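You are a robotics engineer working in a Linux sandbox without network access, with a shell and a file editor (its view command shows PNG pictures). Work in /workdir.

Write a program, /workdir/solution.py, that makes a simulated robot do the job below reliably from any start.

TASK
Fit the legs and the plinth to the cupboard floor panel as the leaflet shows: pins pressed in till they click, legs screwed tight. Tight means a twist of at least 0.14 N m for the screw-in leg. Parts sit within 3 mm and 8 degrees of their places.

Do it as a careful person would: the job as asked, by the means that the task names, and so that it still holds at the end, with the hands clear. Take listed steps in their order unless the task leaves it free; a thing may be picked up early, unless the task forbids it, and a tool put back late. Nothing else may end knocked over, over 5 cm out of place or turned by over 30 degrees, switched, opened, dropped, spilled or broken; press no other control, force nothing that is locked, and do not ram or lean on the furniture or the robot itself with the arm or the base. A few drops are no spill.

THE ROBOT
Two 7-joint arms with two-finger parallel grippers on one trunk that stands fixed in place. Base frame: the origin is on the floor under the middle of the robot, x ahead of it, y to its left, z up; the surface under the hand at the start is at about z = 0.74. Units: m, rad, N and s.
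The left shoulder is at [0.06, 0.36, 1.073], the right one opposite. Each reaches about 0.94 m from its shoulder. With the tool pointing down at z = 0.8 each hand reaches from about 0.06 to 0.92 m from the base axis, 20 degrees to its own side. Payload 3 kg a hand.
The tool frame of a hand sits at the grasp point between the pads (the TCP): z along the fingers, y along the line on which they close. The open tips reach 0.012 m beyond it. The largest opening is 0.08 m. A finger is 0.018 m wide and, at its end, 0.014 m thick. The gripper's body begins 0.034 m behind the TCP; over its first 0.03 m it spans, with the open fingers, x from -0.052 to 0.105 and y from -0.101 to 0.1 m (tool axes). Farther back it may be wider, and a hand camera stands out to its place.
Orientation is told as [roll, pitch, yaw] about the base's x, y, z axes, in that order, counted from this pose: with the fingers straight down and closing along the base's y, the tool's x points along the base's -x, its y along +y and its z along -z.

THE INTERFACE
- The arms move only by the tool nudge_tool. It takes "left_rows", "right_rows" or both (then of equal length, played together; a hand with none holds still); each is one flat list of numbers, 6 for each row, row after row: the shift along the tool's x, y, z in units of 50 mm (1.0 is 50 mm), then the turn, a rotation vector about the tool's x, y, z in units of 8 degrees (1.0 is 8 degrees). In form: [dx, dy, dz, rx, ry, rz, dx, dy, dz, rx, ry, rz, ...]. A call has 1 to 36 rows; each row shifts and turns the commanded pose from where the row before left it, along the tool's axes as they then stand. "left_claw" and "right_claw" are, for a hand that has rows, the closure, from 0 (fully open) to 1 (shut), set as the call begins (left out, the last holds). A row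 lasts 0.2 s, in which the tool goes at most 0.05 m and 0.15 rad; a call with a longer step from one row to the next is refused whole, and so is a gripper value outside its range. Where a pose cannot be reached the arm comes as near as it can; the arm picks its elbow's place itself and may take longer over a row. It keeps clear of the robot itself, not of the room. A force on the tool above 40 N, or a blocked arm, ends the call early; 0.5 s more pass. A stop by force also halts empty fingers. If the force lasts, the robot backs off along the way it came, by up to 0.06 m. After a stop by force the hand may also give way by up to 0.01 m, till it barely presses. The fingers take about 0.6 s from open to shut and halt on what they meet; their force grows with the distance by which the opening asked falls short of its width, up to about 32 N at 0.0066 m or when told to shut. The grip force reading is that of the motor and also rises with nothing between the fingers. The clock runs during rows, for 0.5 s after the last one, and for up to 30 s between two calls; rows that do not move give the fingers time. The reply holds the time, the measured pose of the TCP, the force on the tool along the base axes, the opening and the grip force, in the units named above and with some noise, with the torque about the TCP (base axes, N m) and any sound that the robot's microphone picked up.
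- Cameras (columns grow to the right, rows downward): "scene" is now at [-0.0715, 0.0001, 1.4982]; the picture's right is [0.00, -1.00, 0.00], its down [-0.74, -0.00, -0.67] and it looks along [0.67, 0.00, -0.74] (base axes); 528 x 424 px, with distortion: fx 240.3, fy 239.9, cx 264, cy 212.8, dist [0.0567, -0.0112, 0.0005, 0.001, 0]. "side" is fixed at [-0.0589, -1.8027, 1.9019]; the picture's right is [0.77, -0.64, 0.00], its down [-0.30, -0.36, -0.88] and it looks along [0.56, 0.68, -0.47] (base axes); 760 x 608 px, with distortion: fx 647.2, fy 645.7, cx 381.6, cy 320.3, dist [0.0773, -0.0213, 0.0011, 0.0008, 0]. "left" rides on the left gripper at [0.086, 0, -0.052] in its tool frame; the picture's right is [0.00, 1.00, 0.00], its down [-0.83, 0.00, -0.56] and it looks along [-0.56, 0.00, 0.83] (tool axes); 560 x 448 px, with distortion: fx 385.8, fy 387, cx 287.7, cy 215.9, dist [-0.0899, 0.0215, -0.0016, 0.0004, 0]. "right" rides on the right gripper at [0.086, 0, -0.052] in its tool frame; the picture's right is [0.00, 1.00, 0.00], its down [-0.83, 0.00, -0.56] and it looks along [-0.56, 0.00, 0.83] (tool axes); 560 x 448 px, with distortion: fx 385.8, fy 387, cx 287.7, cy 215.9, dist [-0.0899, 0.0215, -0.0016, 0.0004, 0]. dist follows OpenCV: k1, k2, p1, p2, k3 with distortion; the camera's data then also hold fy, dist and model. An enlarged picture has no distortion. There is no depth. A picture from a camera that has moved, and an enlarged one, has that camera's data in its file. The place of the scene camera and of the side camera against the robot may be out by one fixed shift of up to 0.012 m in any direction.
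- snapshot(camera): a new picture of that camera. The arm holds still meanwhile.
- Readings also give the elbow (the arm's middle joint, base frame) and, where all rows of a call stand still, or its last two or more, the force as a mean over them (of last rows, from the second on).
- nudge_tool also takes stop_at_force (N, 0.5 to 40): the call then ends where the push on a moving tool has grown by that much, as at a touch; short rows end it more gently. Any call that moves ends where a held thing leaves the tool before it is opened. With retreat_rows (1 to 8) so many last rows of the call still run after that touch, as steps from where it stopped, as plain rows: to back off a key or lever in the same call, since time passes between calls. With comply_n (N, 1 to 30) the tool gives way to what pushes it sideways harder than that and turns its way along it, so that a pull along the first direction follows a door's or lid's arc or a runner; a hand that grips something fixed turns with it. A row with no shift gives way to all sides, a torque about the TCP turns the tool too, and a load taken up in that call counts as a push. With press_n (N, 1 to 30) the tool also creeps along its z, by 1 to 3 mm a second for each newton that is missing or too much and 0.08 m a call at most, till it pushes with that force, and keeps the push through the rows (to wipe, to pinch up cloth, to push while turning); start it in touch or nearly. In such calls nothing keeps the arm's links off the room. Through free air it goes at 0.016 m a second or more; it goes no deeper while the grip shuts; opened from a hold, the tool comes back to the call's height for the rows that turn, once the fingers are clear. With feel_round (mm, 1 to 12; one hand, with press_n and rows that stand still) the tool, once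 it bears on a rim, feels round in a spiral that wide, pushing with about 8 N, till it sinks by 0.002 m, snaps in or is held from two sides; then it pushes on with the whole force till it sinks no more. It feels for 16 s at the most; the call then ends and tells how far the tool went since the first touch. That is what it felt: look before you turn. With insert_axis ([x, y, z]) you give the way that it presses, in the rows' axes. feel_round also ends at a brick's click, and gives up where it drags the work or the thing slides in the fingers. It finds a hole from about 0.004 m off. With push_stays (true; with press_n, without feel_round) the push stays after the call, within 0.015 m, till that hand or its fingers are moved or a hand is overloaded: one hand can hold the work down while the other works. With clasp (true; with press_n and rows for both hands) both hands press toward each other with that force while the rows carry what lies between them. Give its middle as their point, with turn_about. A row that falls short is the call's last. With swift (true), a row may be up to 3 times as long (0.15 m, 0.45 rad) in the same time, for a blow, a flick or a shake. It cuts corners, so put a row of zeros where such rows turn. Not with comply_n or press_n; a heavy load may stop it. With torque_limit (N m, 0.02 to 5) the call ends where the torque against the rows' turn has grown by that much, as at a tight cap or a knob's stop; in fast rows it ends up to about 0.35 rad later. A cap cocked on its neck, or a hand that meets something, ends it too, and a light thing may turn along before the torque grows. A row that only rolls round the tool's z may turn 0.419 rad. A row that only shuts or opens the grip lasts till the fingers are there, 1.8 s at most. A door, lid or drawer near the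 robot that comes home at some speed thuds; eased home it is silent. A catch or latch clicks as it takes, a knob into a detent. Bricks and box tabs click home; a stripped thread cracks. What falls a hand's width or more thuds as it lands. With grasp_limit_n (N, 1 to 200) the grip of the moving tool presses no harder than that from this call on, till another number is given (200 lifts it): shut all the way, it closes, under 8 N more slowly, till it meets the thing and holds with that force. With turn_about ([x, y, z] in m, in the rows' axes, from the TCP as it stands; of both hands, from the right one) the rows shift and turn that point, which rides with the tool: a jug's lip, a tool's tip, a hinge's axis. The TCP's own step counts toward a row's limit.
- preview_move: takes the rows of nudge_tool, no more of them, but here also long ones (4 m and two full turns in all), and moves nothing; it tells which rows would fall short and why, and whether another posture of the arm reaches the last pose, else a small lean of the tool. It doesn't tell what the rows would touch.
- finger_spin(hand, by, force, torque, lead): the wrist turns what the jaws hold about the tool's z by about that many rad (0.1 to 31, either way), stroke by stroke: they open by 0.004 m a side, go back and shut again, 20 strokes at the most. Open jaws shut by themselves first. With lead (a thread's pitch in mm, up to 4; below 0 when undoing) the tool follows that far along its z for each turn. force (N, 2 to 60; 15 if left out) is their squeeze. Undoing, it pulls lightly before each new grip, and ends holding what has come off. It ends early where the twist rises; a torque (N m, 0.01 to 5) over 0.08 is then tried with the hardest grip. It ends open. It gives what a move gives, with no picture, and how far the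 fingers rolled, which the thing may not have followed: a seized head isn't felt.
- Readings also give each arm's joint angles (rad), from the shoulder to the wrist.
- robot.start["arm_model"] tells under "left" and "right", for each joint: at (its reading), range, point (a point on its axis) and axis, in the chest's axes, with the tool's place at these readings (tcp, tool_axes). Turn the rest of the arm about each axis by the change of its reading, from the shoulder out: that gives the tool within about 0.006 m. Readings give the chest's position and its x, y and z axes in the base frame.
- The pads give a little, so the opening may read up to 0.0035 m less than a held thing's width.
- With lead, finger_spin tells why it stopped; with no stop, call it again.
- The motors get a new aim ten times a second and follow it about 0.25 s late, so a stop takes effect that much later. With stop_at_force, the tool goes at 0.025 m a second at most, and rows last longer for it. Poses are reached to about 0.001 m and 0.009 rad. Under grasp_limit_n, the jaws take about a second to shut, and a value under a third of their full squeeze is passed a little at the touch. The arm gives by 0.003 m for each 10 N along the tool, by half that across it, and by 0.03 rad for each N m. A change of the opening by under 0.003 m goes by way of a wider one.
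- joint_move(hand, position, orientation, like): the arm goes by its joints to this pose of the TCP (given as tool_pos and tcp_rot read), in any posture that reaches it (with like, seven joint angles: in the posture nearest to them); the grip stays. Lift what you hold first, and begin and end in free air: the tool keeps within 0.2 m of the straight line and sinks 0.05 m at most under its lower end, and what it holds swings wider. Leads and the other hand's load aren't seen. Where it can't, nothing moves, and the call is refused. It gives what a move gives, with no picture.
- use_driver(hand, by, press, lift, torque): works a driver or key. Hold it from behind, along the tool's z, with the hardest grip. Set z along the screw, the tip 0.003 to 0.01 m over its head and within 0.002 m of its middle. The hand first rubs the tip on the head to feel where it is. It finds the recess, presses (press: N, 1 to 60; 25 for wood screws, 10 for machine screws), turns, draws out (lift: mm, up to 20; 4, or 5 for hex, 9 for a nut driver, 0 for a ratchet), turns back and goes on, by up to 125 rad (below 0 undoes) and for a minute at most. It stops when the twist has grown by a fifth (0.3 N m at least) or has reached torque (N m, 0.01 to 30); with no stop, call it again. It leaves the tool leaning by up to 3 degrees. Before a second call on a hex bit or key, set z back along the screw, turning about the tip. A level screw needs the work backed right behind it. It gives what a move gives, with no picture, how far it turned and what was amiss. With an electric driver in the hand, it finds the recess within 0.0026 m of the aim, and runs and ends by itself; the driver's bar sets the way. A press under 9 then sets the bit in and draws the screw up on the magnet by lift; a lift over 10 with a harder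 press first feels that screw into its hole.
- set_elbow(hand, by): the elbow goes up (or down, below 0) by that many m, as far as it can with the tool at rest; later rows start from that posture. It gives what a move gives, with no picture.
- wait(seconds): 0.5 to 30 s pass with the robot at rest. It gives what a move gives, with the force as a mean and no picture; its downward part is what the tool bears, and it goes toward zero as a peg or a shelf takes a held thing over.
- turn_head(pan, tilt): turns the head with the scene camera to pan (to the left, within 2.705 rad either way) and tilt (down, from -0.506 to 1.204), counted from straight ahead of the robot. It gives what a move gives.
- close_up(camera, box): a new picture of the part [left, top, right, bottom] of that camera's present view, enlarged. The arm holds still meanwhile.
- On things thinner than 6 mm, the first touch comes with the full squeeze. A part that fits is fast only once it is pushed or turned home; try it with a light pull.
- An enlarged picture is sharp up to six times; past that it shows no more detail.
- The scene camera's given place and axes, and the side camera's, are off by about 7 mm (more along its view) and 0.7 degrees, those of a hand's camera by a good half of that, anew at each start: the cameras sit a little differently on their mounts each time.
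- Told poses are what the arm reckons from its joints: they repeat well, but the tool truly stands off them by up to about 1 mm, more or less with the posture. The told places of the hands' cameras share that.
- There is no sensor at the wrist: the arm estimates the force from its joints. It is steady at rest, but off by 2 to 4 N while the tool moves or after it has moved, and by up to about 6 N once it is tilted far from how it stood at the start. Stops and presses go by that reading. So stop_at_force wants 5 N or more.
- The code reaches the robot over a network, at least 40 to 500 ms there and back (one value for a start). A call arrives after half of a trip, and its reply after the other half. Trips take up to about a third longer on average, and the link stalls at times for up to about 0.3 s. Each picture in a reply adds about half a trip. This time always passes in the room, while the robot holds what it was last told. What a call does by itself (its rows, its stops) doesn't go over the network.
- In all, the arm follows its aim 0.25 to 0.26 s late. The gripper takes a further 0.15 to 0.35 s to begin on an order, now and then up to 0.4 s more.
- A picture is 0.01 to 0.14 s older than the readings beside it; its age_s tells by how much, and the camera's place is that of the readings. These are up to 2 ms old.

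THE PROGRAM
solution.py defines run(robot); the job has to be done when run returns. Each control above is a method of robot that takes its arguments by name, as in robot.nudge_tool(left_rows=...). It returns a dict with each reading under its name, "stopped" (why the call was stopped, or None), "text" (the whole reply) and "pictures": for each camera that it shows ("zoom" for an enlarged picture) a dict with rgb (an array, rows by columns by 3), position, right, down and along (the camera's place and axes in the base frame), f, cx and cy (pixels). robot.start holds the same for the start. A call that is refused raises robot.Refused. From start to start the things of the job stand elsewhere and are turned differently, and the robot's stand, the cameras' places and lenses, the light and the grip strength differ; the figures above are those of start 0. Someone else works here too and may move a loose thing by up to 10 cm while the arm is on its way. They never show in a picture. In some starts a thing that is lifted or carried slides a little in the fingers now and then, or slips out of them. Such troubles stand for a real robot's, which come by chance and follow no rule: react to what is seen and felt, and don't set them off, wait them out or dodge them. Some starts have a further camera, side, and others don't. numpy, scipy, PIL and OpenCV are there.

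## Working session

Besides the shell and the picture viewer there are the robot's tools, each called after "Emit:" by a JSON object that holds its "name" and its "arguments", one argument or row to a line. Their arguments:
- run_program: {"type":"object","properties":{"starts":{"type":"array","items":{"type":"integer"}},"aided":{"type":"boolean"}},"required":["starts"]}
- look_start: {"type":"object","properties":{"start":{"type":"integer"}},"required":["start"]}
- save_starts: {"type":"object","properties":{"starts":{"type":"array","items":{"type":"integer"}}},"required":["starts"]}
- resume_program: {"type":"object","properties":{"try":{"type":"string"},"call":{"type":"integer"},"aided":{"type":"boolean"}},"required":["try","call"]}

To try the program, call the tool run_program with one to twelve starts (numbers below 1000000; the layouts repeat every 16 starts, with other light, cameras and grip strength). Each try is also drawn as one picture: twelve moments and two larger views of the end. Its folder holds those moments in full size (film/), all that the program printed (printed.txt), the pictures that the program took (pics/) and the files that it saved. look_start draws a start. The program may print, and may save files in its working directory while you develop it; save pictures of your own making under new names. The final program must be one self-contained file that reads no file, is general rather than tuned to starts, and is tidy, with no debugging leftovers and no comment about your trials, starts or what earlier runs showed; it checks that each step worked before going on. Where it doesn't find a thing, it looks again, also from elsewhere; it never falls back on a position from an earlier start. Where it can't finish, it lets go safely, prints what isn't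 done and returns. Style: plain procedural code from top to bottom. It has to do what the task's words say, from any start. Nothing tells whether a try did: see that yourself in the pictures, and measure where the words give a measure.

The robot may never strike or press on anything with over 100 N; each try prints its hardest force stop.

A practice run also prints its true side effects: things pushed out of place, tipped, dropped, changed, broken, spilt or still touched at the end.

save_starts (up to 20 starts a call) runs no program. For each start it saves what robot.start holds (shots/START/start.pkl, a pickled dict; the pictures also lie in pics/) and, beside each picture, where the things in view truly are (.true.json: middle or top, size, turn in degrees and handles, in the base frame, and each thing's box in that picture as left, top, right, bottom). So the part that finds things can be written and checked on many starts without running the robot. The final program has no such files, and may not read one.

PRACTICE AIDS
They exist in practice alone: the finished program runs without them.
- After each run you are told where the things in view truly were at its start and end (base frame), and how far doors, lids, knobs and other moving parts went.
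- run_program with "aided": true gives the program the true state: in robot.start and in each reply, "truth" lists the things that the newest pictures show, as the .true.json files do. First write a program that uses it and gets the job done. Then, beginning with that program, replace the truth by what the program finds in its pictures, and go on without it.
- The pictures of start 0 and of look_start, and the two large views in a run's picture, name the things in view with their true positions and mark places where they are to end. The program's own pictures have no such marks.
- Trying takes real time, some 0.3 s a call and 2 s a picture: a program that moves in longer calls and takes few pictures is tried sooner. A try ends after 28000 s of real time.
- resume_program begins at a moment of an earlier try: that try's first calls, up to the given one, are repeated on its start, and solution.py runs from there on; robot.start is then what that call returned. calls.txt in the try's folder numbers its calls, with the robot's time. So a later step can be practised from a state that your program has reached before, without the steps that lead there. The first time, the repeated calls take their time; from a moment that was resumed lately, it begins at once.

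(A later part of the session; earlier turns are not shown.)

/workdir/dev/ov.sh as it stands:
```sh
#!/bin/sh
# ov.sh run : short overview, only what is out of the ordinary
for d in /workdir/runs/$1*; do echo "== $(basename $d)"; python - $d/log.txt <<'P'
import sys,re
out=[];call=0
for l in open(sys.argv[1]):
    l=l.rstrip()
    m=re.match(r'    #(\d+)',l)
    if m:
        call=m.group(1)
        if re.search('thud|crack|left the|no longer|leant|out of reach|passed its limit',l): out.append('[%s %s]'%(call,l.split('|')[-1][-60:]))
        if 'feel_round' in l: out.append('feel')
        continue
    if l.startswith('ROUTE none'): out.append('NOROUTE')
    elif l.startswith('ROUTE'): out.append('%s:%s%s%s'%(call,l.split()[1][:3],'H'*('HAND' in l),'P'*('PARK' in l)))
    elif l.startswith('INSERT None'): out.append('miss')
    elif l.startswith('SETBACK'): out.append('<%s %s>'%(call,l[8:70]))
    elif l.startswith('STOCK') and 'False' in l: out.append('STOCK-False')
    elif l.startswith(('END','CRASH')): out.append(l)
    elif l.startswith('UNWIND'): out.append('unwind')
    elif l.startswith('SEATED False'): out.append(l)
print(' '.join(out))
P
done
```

Emit:
{"name": "run_program", "arguments": {
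  "starts": [40,41,42,43,44,45,46,47]
}}

```text
start 40: the program ran to its end; ended at 1426 s after 508 calls; force stops 1, the hardest at 40 N; side effects: none; picture: runs/027_start40/film.png
truly, at the start (base frame, m): leg socket middle [0.376, -0.042, 0.762], turned -10.0 degrees; leg socket middle [0.387, 0.097, 0.768], turned 64.0 degrees; leg socket middle [0.532, 0.235, 0.767], turned -93.0 degrees; leg socket middle [0.622, 0.117, 0.761], turned -77.0 degrees; grey ring clip middle [0.638, 0.235, 0.747], turned 21.0 degrees; grey ring clip middle [0.749, 0.219, 0.747], turned 176.0 degrees; short oak plinth middle [0.697, -0.07, 0.789], turned -90.0 degrees; orange locking pin middle [0.376, -0.154, 0.754], turned -81.0 degrees; orange locking pin middle [0.726, -0.29, 0.754], turned -32.0 degrees; orange locking pin middle [0.58, -0.23, 0.754], turned 170.0 degrees; orange locking pin middle [0.696, -0.438, 0.754], turned -65.0 degrees; screw-in leg middle [0.41, -0.288, 0.789], turned -90.0 degrees; screw-in leg middle [0.41, -0.375, 0.789], turned -90.0 degrees; screw-in leg middle [0.5, -0.288, 0.789], turned -90.0 degrees; screw-in leg middle [0.5, -0.375, 0.789], turned -90.0 degrees; peg carton middle [0.49, -0.5, 0.753], turned -95.0 degrees
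truly, at the end (base frame, m): leg socket middle [0.489, 0.035, 0.769], turned -89.0 degrees; leg socket middle [0.593, -0.175, 0.769], turned 90.0 degrees; leg socket middle [0.593, 0.035, 0.769], turned 89.0 degrees; leg socket middle [0.489, -0.175, 0.769], turned -91.0 degrees; grey ring clip middle [0.469, 0.035, 0.77], turned -91.0 degrees; grey ring clip middle [0.469, -0.174, 0.77], turned -91.0 degrees; short oak plinth middle [0.433, -0.069, 0.807], turned -90.0 degrees; orange locking pin middle [0.566, 0.035, 0.762], turned -23.0 degrees; orange locking pin middle [0.517, 0.035, 0.762], turned 159.0 degrees; orange locking pin middle [0.517, -0.175, 0.762], turned -63.0 degrees; orange locking pin middle [0.566, -0.175, 0.761], turned -156.0 degrees; screw-in leg middle [0.48, 0.035, 0.814], turned 173.0 degrees; screw-in leg middle [0.603, 0.035, 0.814], turned -180.0 degrees; screw-in leg middle [0.48, -0.175, 0.814], turned -80.0 degrees; screw-in leg middle [0.603, -0.175, 0.814], turned -78.0 degrees; repair wax middle [0.41, -0.5, 0.751], turned -82.0 degrees
Setback: a clip isn't where it was

start 41: the program ran to its end; ended at 1585 s after 598 calls; force stops 0; side effects: none; picture: runs/027_start41/film.png
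truly, at the start (base frame, m): leg socket middle [0.525, 0.436, 0.767], turned -86.0 degrees; leg socket middle [0.525, 0.347, 0.767], turned -95.0 degrees; leg socket middle [0.633, 0.434, 0.767], turned -93.0 degrees; leg socket middle [0.755, 0.445, 0.762], turned 81.0 degrees; grey ring clip middle [0.761, 0.359, 0.747], turned 61.0 degrees; grey ring clip middle [0.862, 0.262, 0.747], turned 16.0 degrees; short oak plinth middle [0.797, 0.13, 0.789], turned -90.0 degrees; orange locking pin middle [0.463, 0.081, 0.754], turned -118.0 degrees; orange locking pin middle [0.68, -0.055, 0.754], turned -7.0 degrees; orange locking pin middle [0.808, -0.086, 0.754], turned 73.0 degrees; screw-in leg middle [0.51, -0.088, 0.789], turned -90.0 degrees; screw-in leg middle [0.755, -0.205, 0.784], turned 106.0 degrees; screw-in leg middle [0.551, -0.02, 0.776], turned 48.0 degrees; screw-in leg middle [0.491, -0.017, 0.784], turned -3.0 degrees; oil bottle middle [0.67, -0.303, 0.753], turned -86.0 degrees; peg carton middle [0.59, -0.3, 0.753], turned -95.0 degrees
truly, at the end (base frame, m): leg socket middle [0.589, 0.025, 0.769], turned -90.0 degrees; leg socket middle [0.589, 0.235, 0.769], turned -91.0 degrees; leg socket middle [0.693, 0.235, 0.769], turned 91.0 degrees; leg socket middle [0.693, 0.025, 0.769], turned 91.0 degrees; grey ring clip middle [0.569, 0.235, 0.77], turned -91.0 degrees; grey ring clip middle [0.569, 0.025, 0.77], turned -90.0 degrees; short oak plinth middle [0.531, 0.13, 0.807], turned -90.0 degrees; orange locking pin middle [0.666, 0.235, 0.762], turned -33.0 degrees; orange locking pin middle [0.617, 0.235, 0.761], turned -74.0 degrees; orange locking pin middle [0.617, 0.025, 0.761], turned -164.0 degrees; orange locking pin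 middle [0.666, 0.025, 0.761], turned -144.0 degrees; screw-in leg middle [0.703, 0.235, 0.814], turned -44.0 degrees; screw-in leg middle [0.703, 0.025, 0.814], turned 116.0 degrees; screw-in leg middle [0.58, 0.235, 0.814], turned -59.0 degrees; screw-in leg middle [0.58, 0.025, 0.814], turned 160.0 degrees; repair wax middle [0.51, -0.3, 0.751], turned -82.0 degrees
truly, parts that move: spares box right front ear turns from 90 (shut) to 0 (open) degrees: -0 at the start, -0 to -0 on the way, -0 at the end
Setback: a leg isn't where it was

start 42: the program ran to its end; ended at 1750 s after 607 calls; force stops 0; side effects: none; picture: runs/027_start42/film.png
truly, at the start (base frame, m): leg socket middle [0.469, 0.146, 0.767], turned -8.0 degrees; leg socket middle [0.467, -0.041, 0.762], turned -13.0 degrees; leg socket middle [0.633, 0.284, 0.767], turned -93.0 degrees; leg socket middle [0.578, 0.139, 0.769], turned 100.0 degrees; grey ring clip middle [0.767, 0.27, 0.747], turned 104.0 degrees; grey ring clip middle [0.798, 0.195, 0.747], turned 93.0 degrees; short oak plinth middle [0.797, -0.02, 0.789], turned -90.0 degrees; orange locking pin middle [0.619, -0.384, 0.754], turned -121.0 degrees; orange locking pin middle [0.746, -0.366, 0.754], turned 142.0 degrees; orange locking pin middle [0.896, -0.089, 0.754], turned 97.0 degrees; orange locking pin middle [0.825, -0.237, 0.754], turned -159.0 degrees; screw-in leg middle [0.511, -0.189, 0.784], turned -134.0 degrees; screw-in leg middle [0.674, -0.335, 0.784], turned -175.0 degrees; screw-in leg middle [0.6, -0.238, 0.789], turned -90.0 degrees; screw-in leg middle [0.697, -0.189, 0.784], turned 97.0 degrees; repair wax middle [0.51, -0.45, 0.751], turned -82.0 degrees
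truly, at the end (base frame, m): leg socket middle [0.589, -0.125, 0.769], turned -91.0 degrees; leg socket middle [0.693, -0.125, 0.769], turned 89.0 degrees; leg socket middle [0.693, 0.085, 0.769], turned 90.0 degrees; leg socket middle [0.59, 0.085, 0.769], turned -92.0 degrees; grey ring clip middle [0.569, -0.124, 0.77], turned -90.0 degrees; grey ring clip middle [0.569, 0.086, 0.77], turned -91.0 degrees; short oak plinth middle [0.531, -0.02, 0.807], turned -90.0 degrees; orange locking pin middle [0.617, -0.125, 0.762], turned -15.0 degrees; orange locking pin middle [0.617, 0.085, 0.761], turned -75.0 degrees; orange locking pin middle [0.666, 0.085, 0.761], turned -134.0 degrees; orange locking pin middle [0.666, -0.125, 0.761], turned -136.0 degrees; screw-in leg middle [0.703, -0.125, 0.814], turned -105.0 degrees; screw-in leg middle [0.58, 0.085, 0.814], turned -169.0 degrees; screw-in leg middle [0.703, 0.085, 0.814], turned 134.0 degrees; screw-in leg middle [0.58, -0.125, 0.814], turned -19.0 degrees; repair wax middle [0.51, -0.45, 0.751], turned -82.0 degrees
Setback: a socket has slipped out of the left hand
Setback: the left hand was stopped on its way: stopped in row 1 (left hand): the held thing left the tool; the commanded pose is now the measured one
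Setback: a clip isn't where it was
Setback: a leg has slipped out of the right hand

start 43: the program ran to its end; ended at 1361 s after 486 calls; force stops 0; side effects: none; picture: runs/027_start43/film.png
truly, at the start (base frame, m): leg socket middle [0.475, 0.436, 0.767], turned -86.0 degrees; leg socket middle [0.712, 0.195, 0.767], turned 169.0 degrees; leg socket middle [0.583, 0.434, 0.767], turned -93.0 degrees; leg socket middle [0.583, 0.349, 0.767], turned -84.0 degrees; grey ring clip middle [0.796, 0.439, 0.747], turned -169.0 degrees; grey ring clip middle [0.7, 0.32, 0.747], turned 126.0 degrees; short oak plinth middle [0.777, 0.23, 0.789], turned 89.0 degrees; orange locking pin middle [0.418, -0.008, 0.754], turned -162.0 degrees; orange locking pin middle [0.744, -0.119, 0.754], turned 75.0 degrees; orange locking pin middle [0.418, 0.059, 0.754], turned -143.0 degrees; orange locking pin middle [0.719, 0.013, 0.754], turned 86.0 degrees; screw-in leg middle [0.46, -0.088, 0.789], turned -90.0 degrees; screw-in leg middle [0.46, -0.175, 0.789], turned -90.0 degrees; screw-in leg middle [0.675, -0.194, 0.784], turned -135.0 degrees; screw-in leg middle [0.55, -0.175, 0.789], turned -90.0 degrees; repair wax middle [0.46, -0.3, 0.751], turned -82.0 degrees
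truly, at the end (base frame, m): leg socket middle [0.539, 0.025, 0.769], turned -89.0 degrees; leg socket middle [0.644, 0.025, 0.769], turned 90.0 degrees; leg socket middle [0.643, 0.235, 0.769], turned 90.0 degrees; leg socket middle [0.539, 0.235, 0.769], turned -89.0 degrees; grey ring clip middle [0.519, 0.025, 0.77], turned -90.0 degrees; grey ring clip middle [0.519, 0.235, 0.77], turned -91.0 degrees; short oak plinth middle [0.481, 0.131, 0.807], turned -90.0 degrees; orange locking pin middle [0.567, 0.025, 0.761], turned -114.0 degrees; orange locking pin middle [0.616, 0.025, 0.761], turned -103.0 degrees; orange locking pin middle [0.616, 0.235, 0.762], turned 85.0 degrees; screw-in leg middle [0.653, 0.235, 0.814], turned -53.0 degrees; screw-in leg middle [0.53, 0.235, 0.814], turned -54.0 degrees; screw-in leg middle [0.653, 0.025, 0.814], turned -122.0 degrees; screw-in leg middle [0.53, 0.025, 0.814], turned -75.0 degrees; spares box right front ear middle [0.484, -0.451, 0.741], turned to -0.0 degrees (shut 90.0, open 0.0); repair wax middle [0.46, -0.3, 0.751], turned -82.0 degrees
truly, parts that move: spares box right front ear turns from 90 (shut) to 0 (open) degrees: -0 at the start, -0 to -0 on the way, -0 at the end

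start 44: the program ran to its end; ended at 2496 s after 1669 calls; force stops 0; side effects: none; picture: runs/027_start44/film.png
truly, at the start (base frame, m): leg socket middle [0.575, 0.336, 0.767], turned -86.0 degrees; leg socket middle [0.575, 0.247, 0.767], turned -95.0 degrees; leg socket middle [0.683, 0.334, 0.767], turned -93.0 degrees; leg socket middle [0.803, 0.331, 0.762], turned 98.0 degrees; grey ring clip middle [0.929, 0.232, 0.747], turned -118.0 degrees; grey ring clip middle [0.789, 0.257, 0.747], turned 87.0 degrees; short oak plinth middle [0.847, 0.03, 0.789], turned -90.0 degrees; orange locking pin middle [0.487, -0.123, 0.754], turned 114.0 degrees; orange locking pin middle [0.542, 0.034, 0.754], turned 24.0 degrees; orange locking pin middle [0.593, -0.144, 0.747], turned -12.0 degrees; orange locking pin middle [0.851, -0.231, 0.754], turned -41.0 degrees; screw-in leg middle [0.56, -0.188, 0.789], turned -90.0 degrees; screw-in leg middle [0.56, -0.275, 0.789], turned -90.0 degrees; screw-in leg middle [0.65, -0.188, 0.789], turned -90.0 degrees; screw-in leg middle [0.65, -0.275, 0.789], turned -90.0 degrees; repair wax middle [0.56, -0.4, 0.751], turned -82.0 degrees
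truly, at the end (base frame, m): leg socket middle [0.64, 0.135, 0.769], turned -90.0 degrees; leg socket middle [0.744, -0.075, 0.769], turned 90.0 degrees; leg socket middle [0.64, -0.075, 0.769], turned -90.0 degrees; leg socket middle [0.743, 0.135, 0.769], turned 90.0 degrees; grey ring clip middle [0.929, 0.232, 0.747], turned -118.0 degrees; grey ring clip middle [0.618, -0.075, 0.77], turned -89.0 degrees; short oak plinth middle [0.651, 0.289, 0.805], turned 150.0 degrees; orange locking pin middle [0.716, -0.075, 0.761], turned 116.0 degrees; orange locking pin middle [0.716, 0.135, 0.761], turned 27.0 degrees; orange locking pin middle [0.667, 0.135, 0.761], turned -47.0 degrees; orange locking pin middle [0.667, -0.075, 0.761], turned -154.0 degrees; screw-in leg middle [0.793, -0.309, 0.784], turned -25.0 degrees; screw-in leg middle [0.56, -0.275, 0.789], turned -90.0 degrees; screw-in leg middle [0.773, -0.21, 0.8], turned -31.0 degrees; screw-in leg middle [0.65, -0.275, 0.789], turned -90.0 degrees; repair wax middle [0.56, -0.4, 0.751], turned -82.0 degrees
Not done: 1 x clip
Not done: 4 x leg
Not done: 1 x plinth

start 45: the program ran to its end; ended at 1354 s after 553 calls; force stops 0; side effects: none; picture: runs/027_start45/film.png
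truly, at the start (base frame, m): leg socket middle [0.4, 0.254, 0.761], turned 179.0 degrees; leg socket middle [0.446, 0.092, 0.765], turned -48.0 degrees; leg socket middle [0.699, 0.204, 0.762], turned -48.0 degrees; leg socket middle [0.648, 0.027, 0.769], turned 147.0 degrees; grey ring clip middle [0.846, 0.031, 0.747], turned -164.0 degrees; grey ring clip middle [0.831, 0.171, 0.747], turned 7.0 degrees; short oak plinth middle [0.747, -0.07, 0.789], turned -90.0 degrees; orange locking pin middle [0.711, -0.076, 0.747], turned -80.0 degrees; orange locking pin middle [0.403, -0.225, 0.754], turned -90.0 degrees; orange locking pin middle [0.66, -0.232, 0.754], turned -68.0 degrees; screw-in leg middle [0.424, -0.165, 0.784], turned -30.0 degrees; screw-in leg middle [0.46, -0.375, 0.789], turned -90.0 degrees; screw-in leg middle [0.537, -0.242, 0.784], turned 45.0 degrees; screw-in leg middle [0.692, -0.394, 0.784], turned 157.0 degrees; repair wax middle [0.46, -0.5, 0.751], turned -82.0 degrees; peg carton middle [0.54, -0.5, 0.753], turned -95.0 degrees
truly, at the end (base frame, m): leg socket middle [0.54, -0.175, 0.769], turned -89.0 degrees; leg socket middle [0.643, -0.175, 0.769], turned 90.0 degrees; leg socket middle [0.539, 0.035, 0.769], turned -91.0 degrees; leg socket middle [0.643, 0.035, 0.769], turned 90.0 degrees; grey ring clip middle [0.52, -0.175, 0.77], turned -90.0 degrees; grey ring clip middle [0.518, 0.035, 0.77], turned -90.0 degrees; short oak plinth middle [0.481, -0.07, 0.807], turned -90.0 degrees; orange locking pin middle [0.567, -0.175, 0.761], turned -28.0 degrees; orange locking pin middle [0.616, -0.175, 0.761], turned -117.0 degrees; screw-in leg middle [0.53, 0.035, 0.814], turned 115.0 degrees; screw-in leg middle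 [0.653, 0.035, 0.814], turned 112.0 degrees; screw-in leg middle [0.653, -0.175, 0.814], turned 90.0 degrees; screw-in leg middle [0.53, -0.175, 0.814], turned 165.0 degrees; repair wax middle [0.46, -0.5, 0.751], turned -82.0 degrees; peg carton middle [0.54, -0.5, 0.753], turned -95.0 degrees; yellow cross screwdriver middle [0.606, 0.625, 0.833], turned -90.0 degrees

start 46: the program ran to its end; ended at 1688 s after 594 calls; force stops 0; side effects: none; picture: runs/027_start46/film.png
truly, at the start (base frame, m): leg socket middle [0.475, 0.336, 0.767], turned -86.0 degrees; leg socket middle [0.802, 0.35, 0.762], turned -89.0 degrees; leg socket middle [0.43, 0.048, 0.762], turned 93.0 degrees; leg socket middle [0.65, 0.23, 0.765], turned 68.0 degrees; grey ring clip middle [0.686, 0.333, 0.747], turned -101.0 degrees; grey ring clip middle [0.784, 0.258, 0.747], turned 42.0 degrees; short oak plinth middle [0.747, 0.03, 0.789], turned -90.0 degrees; orange locking pin middle [0.521, -0.134, 0.754], turned 176.0 degrees; orange locking pin middle [0.775, -0.215, 0.754], turned 156.0 degrees; screw-in leg middle [0.453, -0.141, 0.784], turned -111.0 degrees; screw-in leg middle [0.46, -0.275, 0.789], turned -90.0 degrees; screw-in leg middle [0.55, -0.188, 0.789], turned -90.0 degrees; screw-in leg middle [0.682, -0.31, 0.784], turned 2.0 degrees; oil bottle middle [0.62, -0.403, 0.753], turned -86.0 degrees; peg carton middle [0.54, -0.4, 0.753], turned -95.0 degrees; touch-up pen middle [0.695, -0.403, 0.748], turned -97.0 degrees
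truly, at the end (base frame, m): leg socket middle [0.54, 0.135, 0.769], turned -91.0 degrees; leg socket middle [0.643, 0.135, 0.769], turned 90.0 degrees; leg socket middle [0.643, -0.075, 0.769], turned 90.0 degrees; leg socket middle [0.54, -0.075, 0.769], turned -89.0 degrees; grey ring clip middle [0.519, -0.075, 0.77], turned -91.0 degrees; grey ring clip middle [0.519, 0.135, 0.77], turned -91.0 degrees; short oak plinth middle [0.481, 0.03, 0.807], turned -90.0 degrees; orange locking pin middle [0.567, -0.075, 0.761], turned -145.0 degrees; orange locking pin middle [0.616, -0.075, 0.762], turned -178.0 degrees; screw-in leg middle [0.653, -0.075, 0.814], turned -97.0 degrees; screw-in leg middle [0.653, 0.134, 0.814], turned -21.0 degrees; screw-in leg middle [0.53, -0.075, 0.814], turned -170.0 degrees; screw-in leg middle [0.53, 0.135, 0.814], turned 13.0 degrees; repair wax middle [0.46, -0.4, 0.751], turned -82.0 degrees; peg carton middle [0.54, -0.4, 0.753], turned -95.0 degrees; spares box right front ear middle [0.484, -0.551, 0.741], turned to -0.0 degrees (shut 90.0, open 0.0)
truly, parts that move: spares box right front ear turns from 90 (shut) to 0 (open) degrees: -0 at the start, -0 to -0 on the way, -0 at the end
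Setback: a socket has turned out of its place

start 47: the program ran to its end; ended at 1484 s after 606 calls; force stops 0; side effects: none; picture: runs/027_start47/film.png
truly, at the start (base frame, m): leg socket middle [0.475, 0.286, 0.767], turned -86.0 degrees; leg socket middle [0.464, 0.16, 0.768], turned -51.0 degrees; leg socket middle [0.668, 0.307, 0.762], turned -20.0 degrees; leg socket middle [0.582, 0.199, 0.767], turned -84.0 degrees; grey ring clip middle [0.776, 0.267, 0.747], turned -179.0 degrees; grey ring clip middle [0.683, 0.197, 0.747], turned 45.0 degrees; short oak plinth middle [0.747, -0.02, 0.789], turned -90.0 degrees; orange locking pin middle [0.711, -0.112, 0.747], turned 101.0 degrees; orange locking pin middle [0.74, -0.301, 0.754], turned -53.0 degrees; orange locking pin middle [0.51, -0.179, 0.754], turned 83.0 degrees; orange locking pin middle [0.419, -0.175, 0.754], turned -61.0 degrees; screw-in leg middle [0.613, -0.192, 0.784], turned 63.0 degrees; screw-in leg middle [0.438, -0.052, 0.784], turned 33.0 degrees; screw-in leg middle [0.471, -0.377, 0.784], turned 2.0 degrees; screw-in leg middle [0.55, -0.325, 0.789], turned -90.0 degrees; repair wax middle [0.46, -0.45, 0.751], turned -82.0 degrees
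truly, at the end (base frame, m): leg socket middle [0.643, -0.125, 0.769], turned 90.0 degrees; leg socket middle [0.54, -0.125, 0.769], turned -91.0 degrees; leg socket middle [0.643, 0.085, 0.769], turned 90.0 degrees; leg socket middle [0.539, 0.085, 0.769], turned -90.0 degrees; grey ring clip middle [0.519, -0.125, 0.77], turned -89.0 degrees; grey ring clip middle [0.518, 0.085, 0.77], turned -89.0 degrees; short oak plinth middle [0.481, -0.02, 0.807], turned -90.0 degrees; orange locking pin middle [0.616, 0.085, 0.761], turned -57.0 degrees; orange locking pin middle [0.616, -0.125, 0.761], turned -132.0 degrees; orange locking pin middle [0.567, -0.125, 0.762], turned -177.0 degrees; screw-in leg middle [0.653, 0.085, 0.814], turned 49.0 degrees; screw-in leg middle [0.53, 0.085, 0.814], turned 76.0 degrees; screw-in leg middle [0.53, -0.125, 0.814], turned -179.0 degrees; screw-in leg middle [0.653, -0.125, 0.814], turned -81.0 degrees; repair wax middle [0.46, -0.45, 0.751], turned -82.0 degrees; peg carton middle [0.54, -0.45, 0.753], turned -95.0 degrees
Setback: a leg has slipped out of the right hand
Setback: a leg has slipped out of the right hand
```

```bash
cd /workdir; dev/ov.sh 027 | cut -c1-1500; grep -n "ROUTE\|STOCK\|SETBACK" runs/027_start44/log.txt | cut -c1-260 | sed -n 1,60p
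```

```text
== 027_start40
unwind 55:soc 84:soc unwind 114:soc unwind 138:soc feel 165:pin 191:pin feel 219:pin unwind feel 245:pin 266:cli <270 a clip isn't where it was> 279:cli 306:cliP 326:cli unwind 354:leg 386:leg [409 : 0 J[ 0.46  0.15 -0.04  2.54  0.02  0.44  1.81] low 248/248] 416:leg 444:leg 475:pli END real 1429 cpu 134 calls 508
== 027_start41
53:soc feel 80:soc 102:soc 126:legP unwind 149:legP unwind 173:soc 195:pin feel 220:pin feel 246:pin feel 271:pinP 291:pin unwind feel 320:cli unwind 347:pliP 367:cli 395:leg <399 a leg isn't where it was> 408:leg 442:leg 470:leg 498:pliP 516:legP 534:leg unwind 562:pli END real 1537 cpu 157 calls 598
== 027_start42
52:soc feel 78:soc <89 a socket has slipped out of the left hand> [92 ng left the tool; the commanded pose is now the measured one] <92 the left hand was stopped on its way: stopped in row 1 (left h> 100:soc 123:soc 148:legP unwind 176:soc feel 203:pin feel 229:pin feel 252:pin feel 275:pliP 294:pinP 317:pin feel 341:cli <344 a clip isn't where it was> unwind 355:cli 383:cliP 401:cli 428:leg 455:leg 483:leg [494 ng left the tool; the commanded pose is now the measured one] <494 a leg has slipped out of the right hand> 502:leg feel 531:legH 572:pli unwind END real 1604 cpu 161 calls 607
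== 027_start43
53:soc 77:soc 100:soc 124:soc feel miss feel miss feel 164:pin 187:pin feel 210:pin 234:pin unwind feel 259:pliP unwind 283:cli 306:cli 331:leg 359:leg unwind 390:leg unwind feel 419:leg feel 451:pli unwind END real 1343 cpu 126 calls 486
== 027_start44
51:soc 78:soc 100:soc unwind 124:soc 150:pin 176:pin feel 200:pin feel 226:legP 246:legP 270:pinP 288:pinH unwind feel 336:cli 359:pliP 381:pliP 399:pliP 420:pliP 438:pliP 456:pliP 475:pliP 493:pliP 511:pliP 531:pliP 552:pliP 573:pliP 591:pliP 610:pliP 629:pliP 650:pliP 670:pliP 688:pliP 706:pliP 724:pliP 742:pliP 761:pliP 779:pliP 800:pliP 821:pliP 839:pliP 858:pliP 877:pliP 895:pliP 916:pliP 937:pliP 955:pliP 973:pliP 994:pliP 1012:pliP 1030:pliP 1051:pliP 1070:pliP 1089:pliP 1107:pliP 1125:pliP 1143:pliP 1166:pliP 1188:pliP 1209:pliP 1227:pliP 1245:pliP 1263:pliP 1281:pliP 1301:pliP 1322:pliP 1340:pliP 1359:pliP 1380:pliP 1398:pliP 1416:pliP 1434:pliP 1455:pliP 1474:pliP 1493:pliP 1514:pliP 1532:pliP 1552:pliP 1570:pliP 1590:pliP 1608:pliP 1626:pliP 1644:pliP END real 2201 cpu 233 calls 1669
== 027_start45
52:soc 78:soc unwind 107:soc 129:soc feel 156:pin unwind feel 187:pin feel 211:pliP unwind 231:pin 259:pinP 279:pinH 319:cli unwind 348:cliP unwind 369:cli 393:leg unwind 431:leg 461:leg 487:leg 518:pli unwind END real 1367 cpu 140 calls 553
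== 027_start46
52:soc feel 78:soc 100:soc unwind 129:soc 156:pin unwind feel 182:pin feel 205:legP unwind 226:pin feel 250:pliP 270:pin feel miss SEATED False socket [ 1.2  0.3  0.9  0.  -0.2  9.3] <297 a socket has turned out of its place> 307:soc unwind 335:pin feel 358:cli 385:pliP 403:cli 426:leg feel SEATED False leg [-1.4 -1.2  3.7  1.1 -1.2  0.4] 462:leg feel 494:leg 521:leg feel 558:pli unwind END real 1564 cpu 135 calls 594
== 027_start47
52:soc feel 77:soc 102:soc 125:legP 145:soc unwind 174:pin feel 199:pin feel 220:pin unwind feel 248:pliP unwind 270:pinP 293:pinH unwind 339:cli unwind 364:cli 389:leg [403 ng left the tool; the commanded pose is now the measured one] <403 a leg has slipped out of the right hand> 411:leg feel 442:leg [454 ng left the tool; the commanded pose is now the measured one] <454 a leg has slipped out of the right hand> 463:leg 496:leg unwind 526:legH unwind 571:pli unwind END real 1491 cpu 159 calls 606
30:STOCK True pl(155.0,-0.1,-18.0 t0.3 y0.0)0.90 le(-131.4,-218.2,8.9 t0.1 y164.6)0.78 le(-131.4,-304.9,8.7 t0.4 y-51.9)0.75 le(-41.4,-218.2,9.0 t0.0 y-124.7)0.66 le(-41.3,-305.1,9.1 t0.2 y178.4)0.64 so(-126.4,217.5,-1.5 t1.1 y-4.2)0.87 so(-18.4,304.5,-1.4 t1.
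32:ROUTE socket (120.7,302.3,-6.3 t0.1 y-171.3) left c0.0 tool (120.7,302.3,21.7 t0.0 y-161.3) mis0 w38   -> (61.5,105.0,0.7 t0.0 y180.0) real 345 cpu 77
68:ROUTE socket (-126.3,304.6,-1.5 t1.6 y4.5) left c0.0 tool (-126.3,304.6,26.5 t0.0 y14.5) mis0 w38   -> (-61.5,105.0,0.7 t0.0 y0.0) real 391 cpu 82
99:ROUTE socket (-18.4,304.5,-1.4 t1.0 y-2.6) left c0.5 tool (-18.4,304.5,26.6 t0.0 y47.4) mis0 w38   -> (-61.5,-105.0,0.7 t0.0 y0.0) real 421 cpu 84
133:ROUTE socket (-126.4,217.5,-1.5 t1.1 y-4.2) right c1.6 tool (-126.4,217.5,26.5 t0.0 y-14.2) mis0 w38   -> (61.5,-105.0,0.7 t0.0 y180.0) real 451 cpu 86
168:ROUTE pin (-204.2,-152.6,-1.8 t0.8 y20.3) right c1.6 tool (-204.2,-152.6,14.2 t0.0 y-180.0) mis0 w13   -> (24.5,-105.0,4.7 t0.0 y0.0) real 494 cpu 95
204:ROUTE pin (-149.5,3.9,-1.7 t1.2 y-24.0) left c1.7 tool (-149.5,3.9,14.3 t0.0 y180.0) mis0 w13   -> (24.5,105.0,4.7 t0.0 y0.0) real 529 cpu 101
240:ROUTE pin (159.3,-260.9,-1.7 t1.5 y-24.0) right c3.8 tool (156.8,-257.9,15.5 t23.0 y-50.0) mis22 w13   -> (-24.5,-105.0,4.7 t0.0 y-120.0) real 582 cpu 104
278:ROUTE leg (-41.4,-218.2,9.0 t0.0 y-124.7) right c4.2 tool (-41.4,-218.2,71.0 t0.0 y130.0) mis0 w54  PARK -> (80.0,-240.0,20.3 t0.0 y60.0) real 648 cpu 113
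305:ROUTE leg (-131.4,-218.2,8.9 t0.1 y164.6) right c6.0 tool (-131.4,-218.2,70.9 t0.0 y140.0) mis0 w54  PARK -> (100.0,-340.0,4.3 t0.0 y60.0) real 685 cpu 120
335:ROUTE pin (-98.5,-176.1,-10.8 t89.1 y-12.8) right c11.5 tool (-96.2,-165.5,-4.2 t0.9 y-102.2) mis89 w7  PARK -> (-160.0,-140.0,-10.0 t89.1 y-42.2) real 721 cpu 126
359:ROUTE pin (-161.1,-140.6,-10.9 t89.8 y137.3) right c5.8 tool (-169.3,-133.2,-4.4 t0.2 y138.0) mis90 w7 HAND  -> (-24.5,105.0,4.7 t0.0 y20.0) real 749 cpu 129
422:ROUTE clip (86.0,227.4,-17.3 t0.2 y177.4) left c0.8 tool (86.0,227.4,-3.2 t0.0 y137.4) mis0 w47   -> (-61.5,-105.0,5.5 t0.0 y0.0) real 815 cpu 132
455:ROUTE plinth (155.0,-0.1,-18.0 t0.3 y0.0) left c16.4 tool (134.5,-0.1,71.2 t21.5 y-92.9) mis19 w16  PARK -> (-39.6,260.6,-1.2 t0.0 y-120.0) real 850 cpu 134
483:ROUTE plinth (-39.4,260.9,-1.3 t0.1 y-120.0) left c16.8 tool (-35.4,267.8,87.7 t0.0 y150.0) mis0 w16  PARK -> (-39.6,260.6,-1.2 t0.0 y-120.0) real 883 cpu 136
507:ROUTE plinth (-39.7,260.6,-1.4 t0.2 y-120.1) left c20.8 tool (-35.7,267.5,87.6 t0.0 y149.9) mis0 w16  PARK -> (-39.6,260.6,-1.2 t0.0 y-120.0) real 905 cpu 138
534:ROUTE plinth (-39.7,260.7,-1.4 t0.3 y-120.0) left c24.8 tool (-35.7,267.6,87.6 t0.0 y150.0) mis0 w16  PARK -> (-39.6,260.6,-1.2 t0.0 y-120.0) real 927 cpu 139
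558:ROUTE plinth (-40.1,260.7,-1.4 t0.3 y-120.0) left c28.8 tool (-36.1,267.7,87.6 t0.0 y150.0) mis0 w16  PARK -> (-39.6,260.6,-1.2 t0.0 y-120.0) real 950 cpu 141
582:ROUTE plinth (-40.1,261.0,-1.5 t0.3 y-120.1) left c32.8 tool (-36.1,267.9,87.5 t0.0 y149.9) mis0 w16  PARK -> (-39.6,260.6,-1.2 t0.0 y-120.0) real 973 cpu 143
607:ROUTE plinth (-39.9,261.1,-1.3 t0.2 y-120.2) left c36.8 tool (-35.9,268.0,87.7 t0.0 y149.8) mis0 w16  PARK -> (-39.6,260.6,-1.2 t0.0 y-120.0) real 998 cpu 144
631:ROUTE plinth (-39.7,261.0,-1.5 t0.2 y-120.2) left c40.8 tool (-35.7,267.9,87.5 t0.0 y149.8) mis0 w16  PARK -> (-39.6,260.6,-1.2 t0.0 y-120.0) real 1020 cpu 146
655:ROUTE plinth (-40.7,261.2,-1.5 t0.3 y-120.3) left c44.8 tool (-36.7,268.1,87.5 t0.0 y149.7) mis0 w16  PARK -> (-39.6,260.6,-1.2 t0.0 y-120.0) real 1041 cpu 147
681:ROUTE plinth (-40.3,260.8,-1.4 t0.2 y-120.0) left c48.8 tool (-36.3,267.8,87.6 t0.0 y150.0) mis0 w16  PARK -> (-39.6,260.6,-1.2 t0.0 y-120.0) real 1064 cpu 149
708:ROUTE plinth (-39.9,260.6,-1.4 t0.3 y-120.1) left c52.8 tool (-35.9,267.5,87.6 t0.0 y149.9) mis0 w16  PARK -> (-39.6,260.6,-1.2 t0.0 y-120.0) real 1086 cpu 150
735:ROUTE plinth (-40.5,260.8,-1.4 t0.2 y-120.2) left c56.8 tool (-36.5,267.8,87.6 t0.0 y149.8) mis0 w16  PARK -> (-39.6,260.6,-1.2 t0.0 y-120.0) real 1106 cpu 152
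759:ROUTE plinth (-40.1,260.5,-1.4 t0.3 y-120.2) left c60.8 tool (-36.1,267.4,87.6 t0.0 y149.8) mis0 w16  PARK -> (-39.6,260.6,-1.2 t0.0 y-120.0) real 1125 cpu 154
784:ROUTE plinth (-40.1,260.9,-1.5 t0.3 y-120.2) left c64.8 tool (-36.0,267.8,87.5 t0.0 y149.8) mis0 w16  PARK -> (-39.6,260.6,-1.2 t0.0 y-120.0) real 1144 cpu 155
809:ROUTE plinth (-40.6,260.8,-1.5 t0.3 y-120.1) left c68.8 tool (-36.6,267.8,87.5 t0.0 y149.9) mis0 w16  PARK -> (-39.6,260.6,-1.2 t0.0 y-120.0) real 1165 cpu 157
836:ROUTE plinth (-40.3,260.5,-1.5 t0.3 y-120.2) left c72.8 tool (-36.3,267.5,87.5 t0.0 y149.8) mis0 w16  PARK -> (-39.6,260.6,-1.2 t0.0 y-120.0) real 1189 cpu 158
862:ROUTE plinth (-40.0,260.6,-1.4 t0.3 y-120.2) left c76.8 tool (-36.0,267.6,87.6 t0.0 y149.8) mis0 w16  PARK -> (-39.6,260.6,-1.2 t0.0 y-120.0) real 1213 cpu 160
886:ROUTE plinth (-40.1,260.8,-1.4 t0.3 y-120.3) left c80.8 tool (-36.1,267.7,87.6 t0.0 y149.7) mis0 w16  PARK -> (-39.6,260.6,-1.2 t0.0 y-120.0) real 1234 cpu 161
910:ROUTE plinth (-39.7,260.5,-1.4 t0.2 y-120.4) left c84.8 tool (-35.7,267.4,87.6 t0.0 y149.6) mis0 w16  PARK -> (-39.6,260.6,-1.2 t0.0 y-120.0) real 1252 cpu 163
934:ROUTE plinth (-40.3,261.0,-1.5 t0.3 y-120.2) left c88.8 tool (-36.3,267.9,87.5 t0.0 y149.8) mis0 w16  PARK -> (-39.6,260.6,-1.2 t0.0 y-120.0) real 1272 cpu 164
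958:ROUTE plinth (-40.6,261.2,-1.5 t0.3 y-120.3) left c92.8 tool (-36.6,268.1,87.5 t0.0 y149.7) mis0 w16  PARK -> (-39.6,260.6,-1.2 t0.0 y-120.0) real 1293 cpu 166
983:ROUTE plinth (-39.9,261.2,-1.4 t0.3 y-120.3) left c96.8 tool (-35.9,268.1,87.6 t0.0 y149.7) mis0 w16  PARK -> (-39.6,260.6,-1.2 t0.0 y-120.0) real 1316 cpu 167
1007:ROUTE plinth (-40.6,260.7,-1.5 t0.2 y-120.4) left c100.8 tool (-36.5,267.6,87.5 t0.0 y149.6) mis0 w16  PARK -> (-39.6,260.6,-1.2 t0.0 y-120.0) real 1336 cpu 168
1034:ROUTE plinth (-40.5,260.9,-1.4 t0.3 y-120.2) left c104.8 tool (-36.5,267.8,87.6 t0.0 y149.8) mis0 w16  PARK -> (-39.6,260.6,-1.2 t0.0 y-120.0) real 1358 cpu 169
1061:ROUTE plinth (-40.0,260.9,-1.4 t0.3 y-120.2) left c108.8 tool (-35.9,267.8,87.6 t0.0 y149.8) mis0 w16  PARK -> (-39.6,260.6,-1.2 t0.0 y-120.0) real 1379 cpu 170
1085:ROUTE plinth (-40.4,260.7,-1.5 t0.3 y-120.3) left c112.8 tool (-36.3,267.6,87.5 t0.0 y149.7) mis0 w16  PARK -> (-39.6,260.6,-1.2 t0.0 y-120.0) real 1400 cpu 172
1110:ROUTE plinth (-40.3,260.5,-1.4 t0.3 y-120.1) left c116.8 tool (-36.2,267.4,87.6 t0.0 y149.9) mis0 w16  PARK -> (-39.6,260.6,-1.2 t0.0 y-120.0) real 1420 cpu 173
1135:ROUTE plinth (-40.0,260.7,-1.4 t0.3 y-120.0) left c120.8 tool (-36.0,267.6,87.6 t0.0 y150.0) mis0 w16  PARK -> (-39.6,260.6,-1.2 t0.0 y-120.0) real 1439 cpu 174
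1159:ROUTE plinth (-40.5,260.8,-1.5 t0.3 y-120.1) left c124.8 tool (-36.4,267.7,87.5 t0.0 y149.9) mis0 w16  PARK -> (-39.6,260.6,-1.2 t0.0 y-120.0) real 1459 cpu 175
1186:ROUTE plinth (-40.5,260.8,-1.5 t0.3 y-120.1) left c128.8 tool (-36.5,267.7,87.5 t0.0 y149.9) mis0 w16  PARK -> (-39.6,260.6,-1.2 t0.0 y-120.0) real 1480 cpu 177
1213:ROUTE plinth (-40.1,260.6,-1.4 t0.3 y-120.1) left c132.8 tool (-36.1,267.5,87.6 t0.0 y149.9) mis0 w16  PARK -> (-39.6,260.6,-1.2 t0.0 y-120.0) real 1499 cpu 178
1237:ROUTE plinth (-39.9,260.8,-1.4 t0.2 y-120.3) left c136.8 tool (-35.8,267.7,87.6 t0.0 y149.7) mis0 w16  PARK -> (-39.6,260.6,-1.2 t0.0 y-120.0) real 1516 cpu 179
1261:ROUTE plinth (-40.8,260.7,-1.4 t0.3 y-120.3) left c140.8 tool (-36.7,267.6,87.6 t0.0 y149.7) mis0 w16  PARK -> (-39.6,260.6,-1.2 t0.0 y-120.0) real 1533 cpu 180
1288:ROUTE plinth (-40.7,261.1,-1.5 t0.3 y-120.2) left c144.8 tool (-36.7,268.1,87.5 t0.0 y149.8) mis0 w16  PARK -> (-39.6,260.6,-1.2 t0.0 y-120.0) real 1553 cpu 181
1312:ROUTE plinth (-40.9,260.7,-1.5 t0.3 y-120.1) left c148.8 tool (-36.8,267.6,87.5 t0.0 y149.9) mis0 w16  PARK -> (-39.6,260.6,-1.2 t0.0 y-120.0) real 1571 cpu 183
1336:ROUTE plinth (-40.4,260.8,-1.4 t0.3 y-120.4) left c152.8 tool (-36.4,267.7,87.6 t0.0 y149.6) mis0 w16  PARK -> (-39.6,260.6,-1.2 t0.0 y-120.0) real 1588 cpu 184
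1363:ROUTE plinth (-39.9,260.9,-1.5 t0.3 y-120.2) left c156.8 tool (-35.9,267.8,87.5 t0.0 y149.8) mis0 w16  PARK -> (-39.6,260.6,-1.2 t0.0 y-120.0) real 1608 cpu 185
1388:ROUTE plinth (-40.2,260.8,-1.5 t0.3 y-120.1) left c160.8 tool (-36.2,267.8,87.5 t0.0 y149.9) mis0 w16  PARK -> (-39.6,260.6,-1.2 t0.0 y-120.0) real 1627 cpu 187
1413:ROUTE plinth (-40.3,261.3,-1.5 t0.3 y-120.0) left c164.8 tool (-36.3,268.2,87.5 t0.0 y150.0) mis0 w16  PARK -> (-39.6,260.6,-1.2 t0.0 y-120.0) real 1645 cpu 188
1437:ROUTE plinth (-40.1,260.9,-1.4 t0.3 y-120.2) left c168.8 tool (-36.1,267.8,87.6 t0.0 y149.8) mis0 w16  PARK -> (-39.6,260.6,-1.2 t0.0 y-120.0) real 1663 cpu 190
1461:ROUTE plinth (-40.9,260.2,-1.5 t0.3 y-119.9) left c172.8 tool (-36.9,267.2,87.5 t0.0 y150.1) mis0 w16  PARK -> (-39.6,260.6,-1.2 t0.0 y-120.0) real 1681 cpu 192
1485:ROUTE plinth (-40.1,260.8,-1.4 t0.3 y-120.4) left c176.8 tool (-36.0,267.7,87.6 t0.0 y149.6) mis0 w16  PARK -> (-39.6,260.6,-1.2 t0.0 y-120.0) real 1698 cpu 194
1514:ROUTE plinth (-40.2,260.3,-1.5 t0.3 y-120.1) left c180.8 tool (-36.2,267.2,87.5 t0.0 y149.9) mis0 w16  PARK -> (-39.6,260.6,-1.2 t0.0 y-120.0) real 1719 cpu 195
1542:ROUTE plinth (-39.9,260.5,-1.5 t0.3 y-119.8) left c184.8 tool (-36.0,267.5,87.5 t0.0 y150.2) mis0 w16  PARK -> (-39.6,260.6,-1.2 t0.0 y-120.0) real 1739 cpu 197
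1569:ROUTE plinth (-40.0,260.8,-1.5 t0.2 y-120.2) left c188.8 tool (-35.9,267.7,87.5 t0.0 y149.8) mis0 w16  PARK -> (-39.6,260.6,-1.2 t0.0 y-120.0) real 1758 cpu 199
1593:ROUTE plinth (-39.8,260.6,-1.4 t0.3 y-120.2) left c192.8 tool (-35.7,267.5,87.6 t0.0 y149.8) mis0 w16  PARK -> (-39.6,260.6,-1.2 t0.0 y-120.0) real 1775 cpu 200
1617:ROUTE plinth (-40.0,260.7,-1.5 t0.3 y-120.0) left c196.8 tool (-36.0,267.6,87.5 t0.0 y150.0) mis0 w16  PARK -> (-39.6,260.6,-1.2 t0.0 y-120.0) real 1792 cpu 202
```

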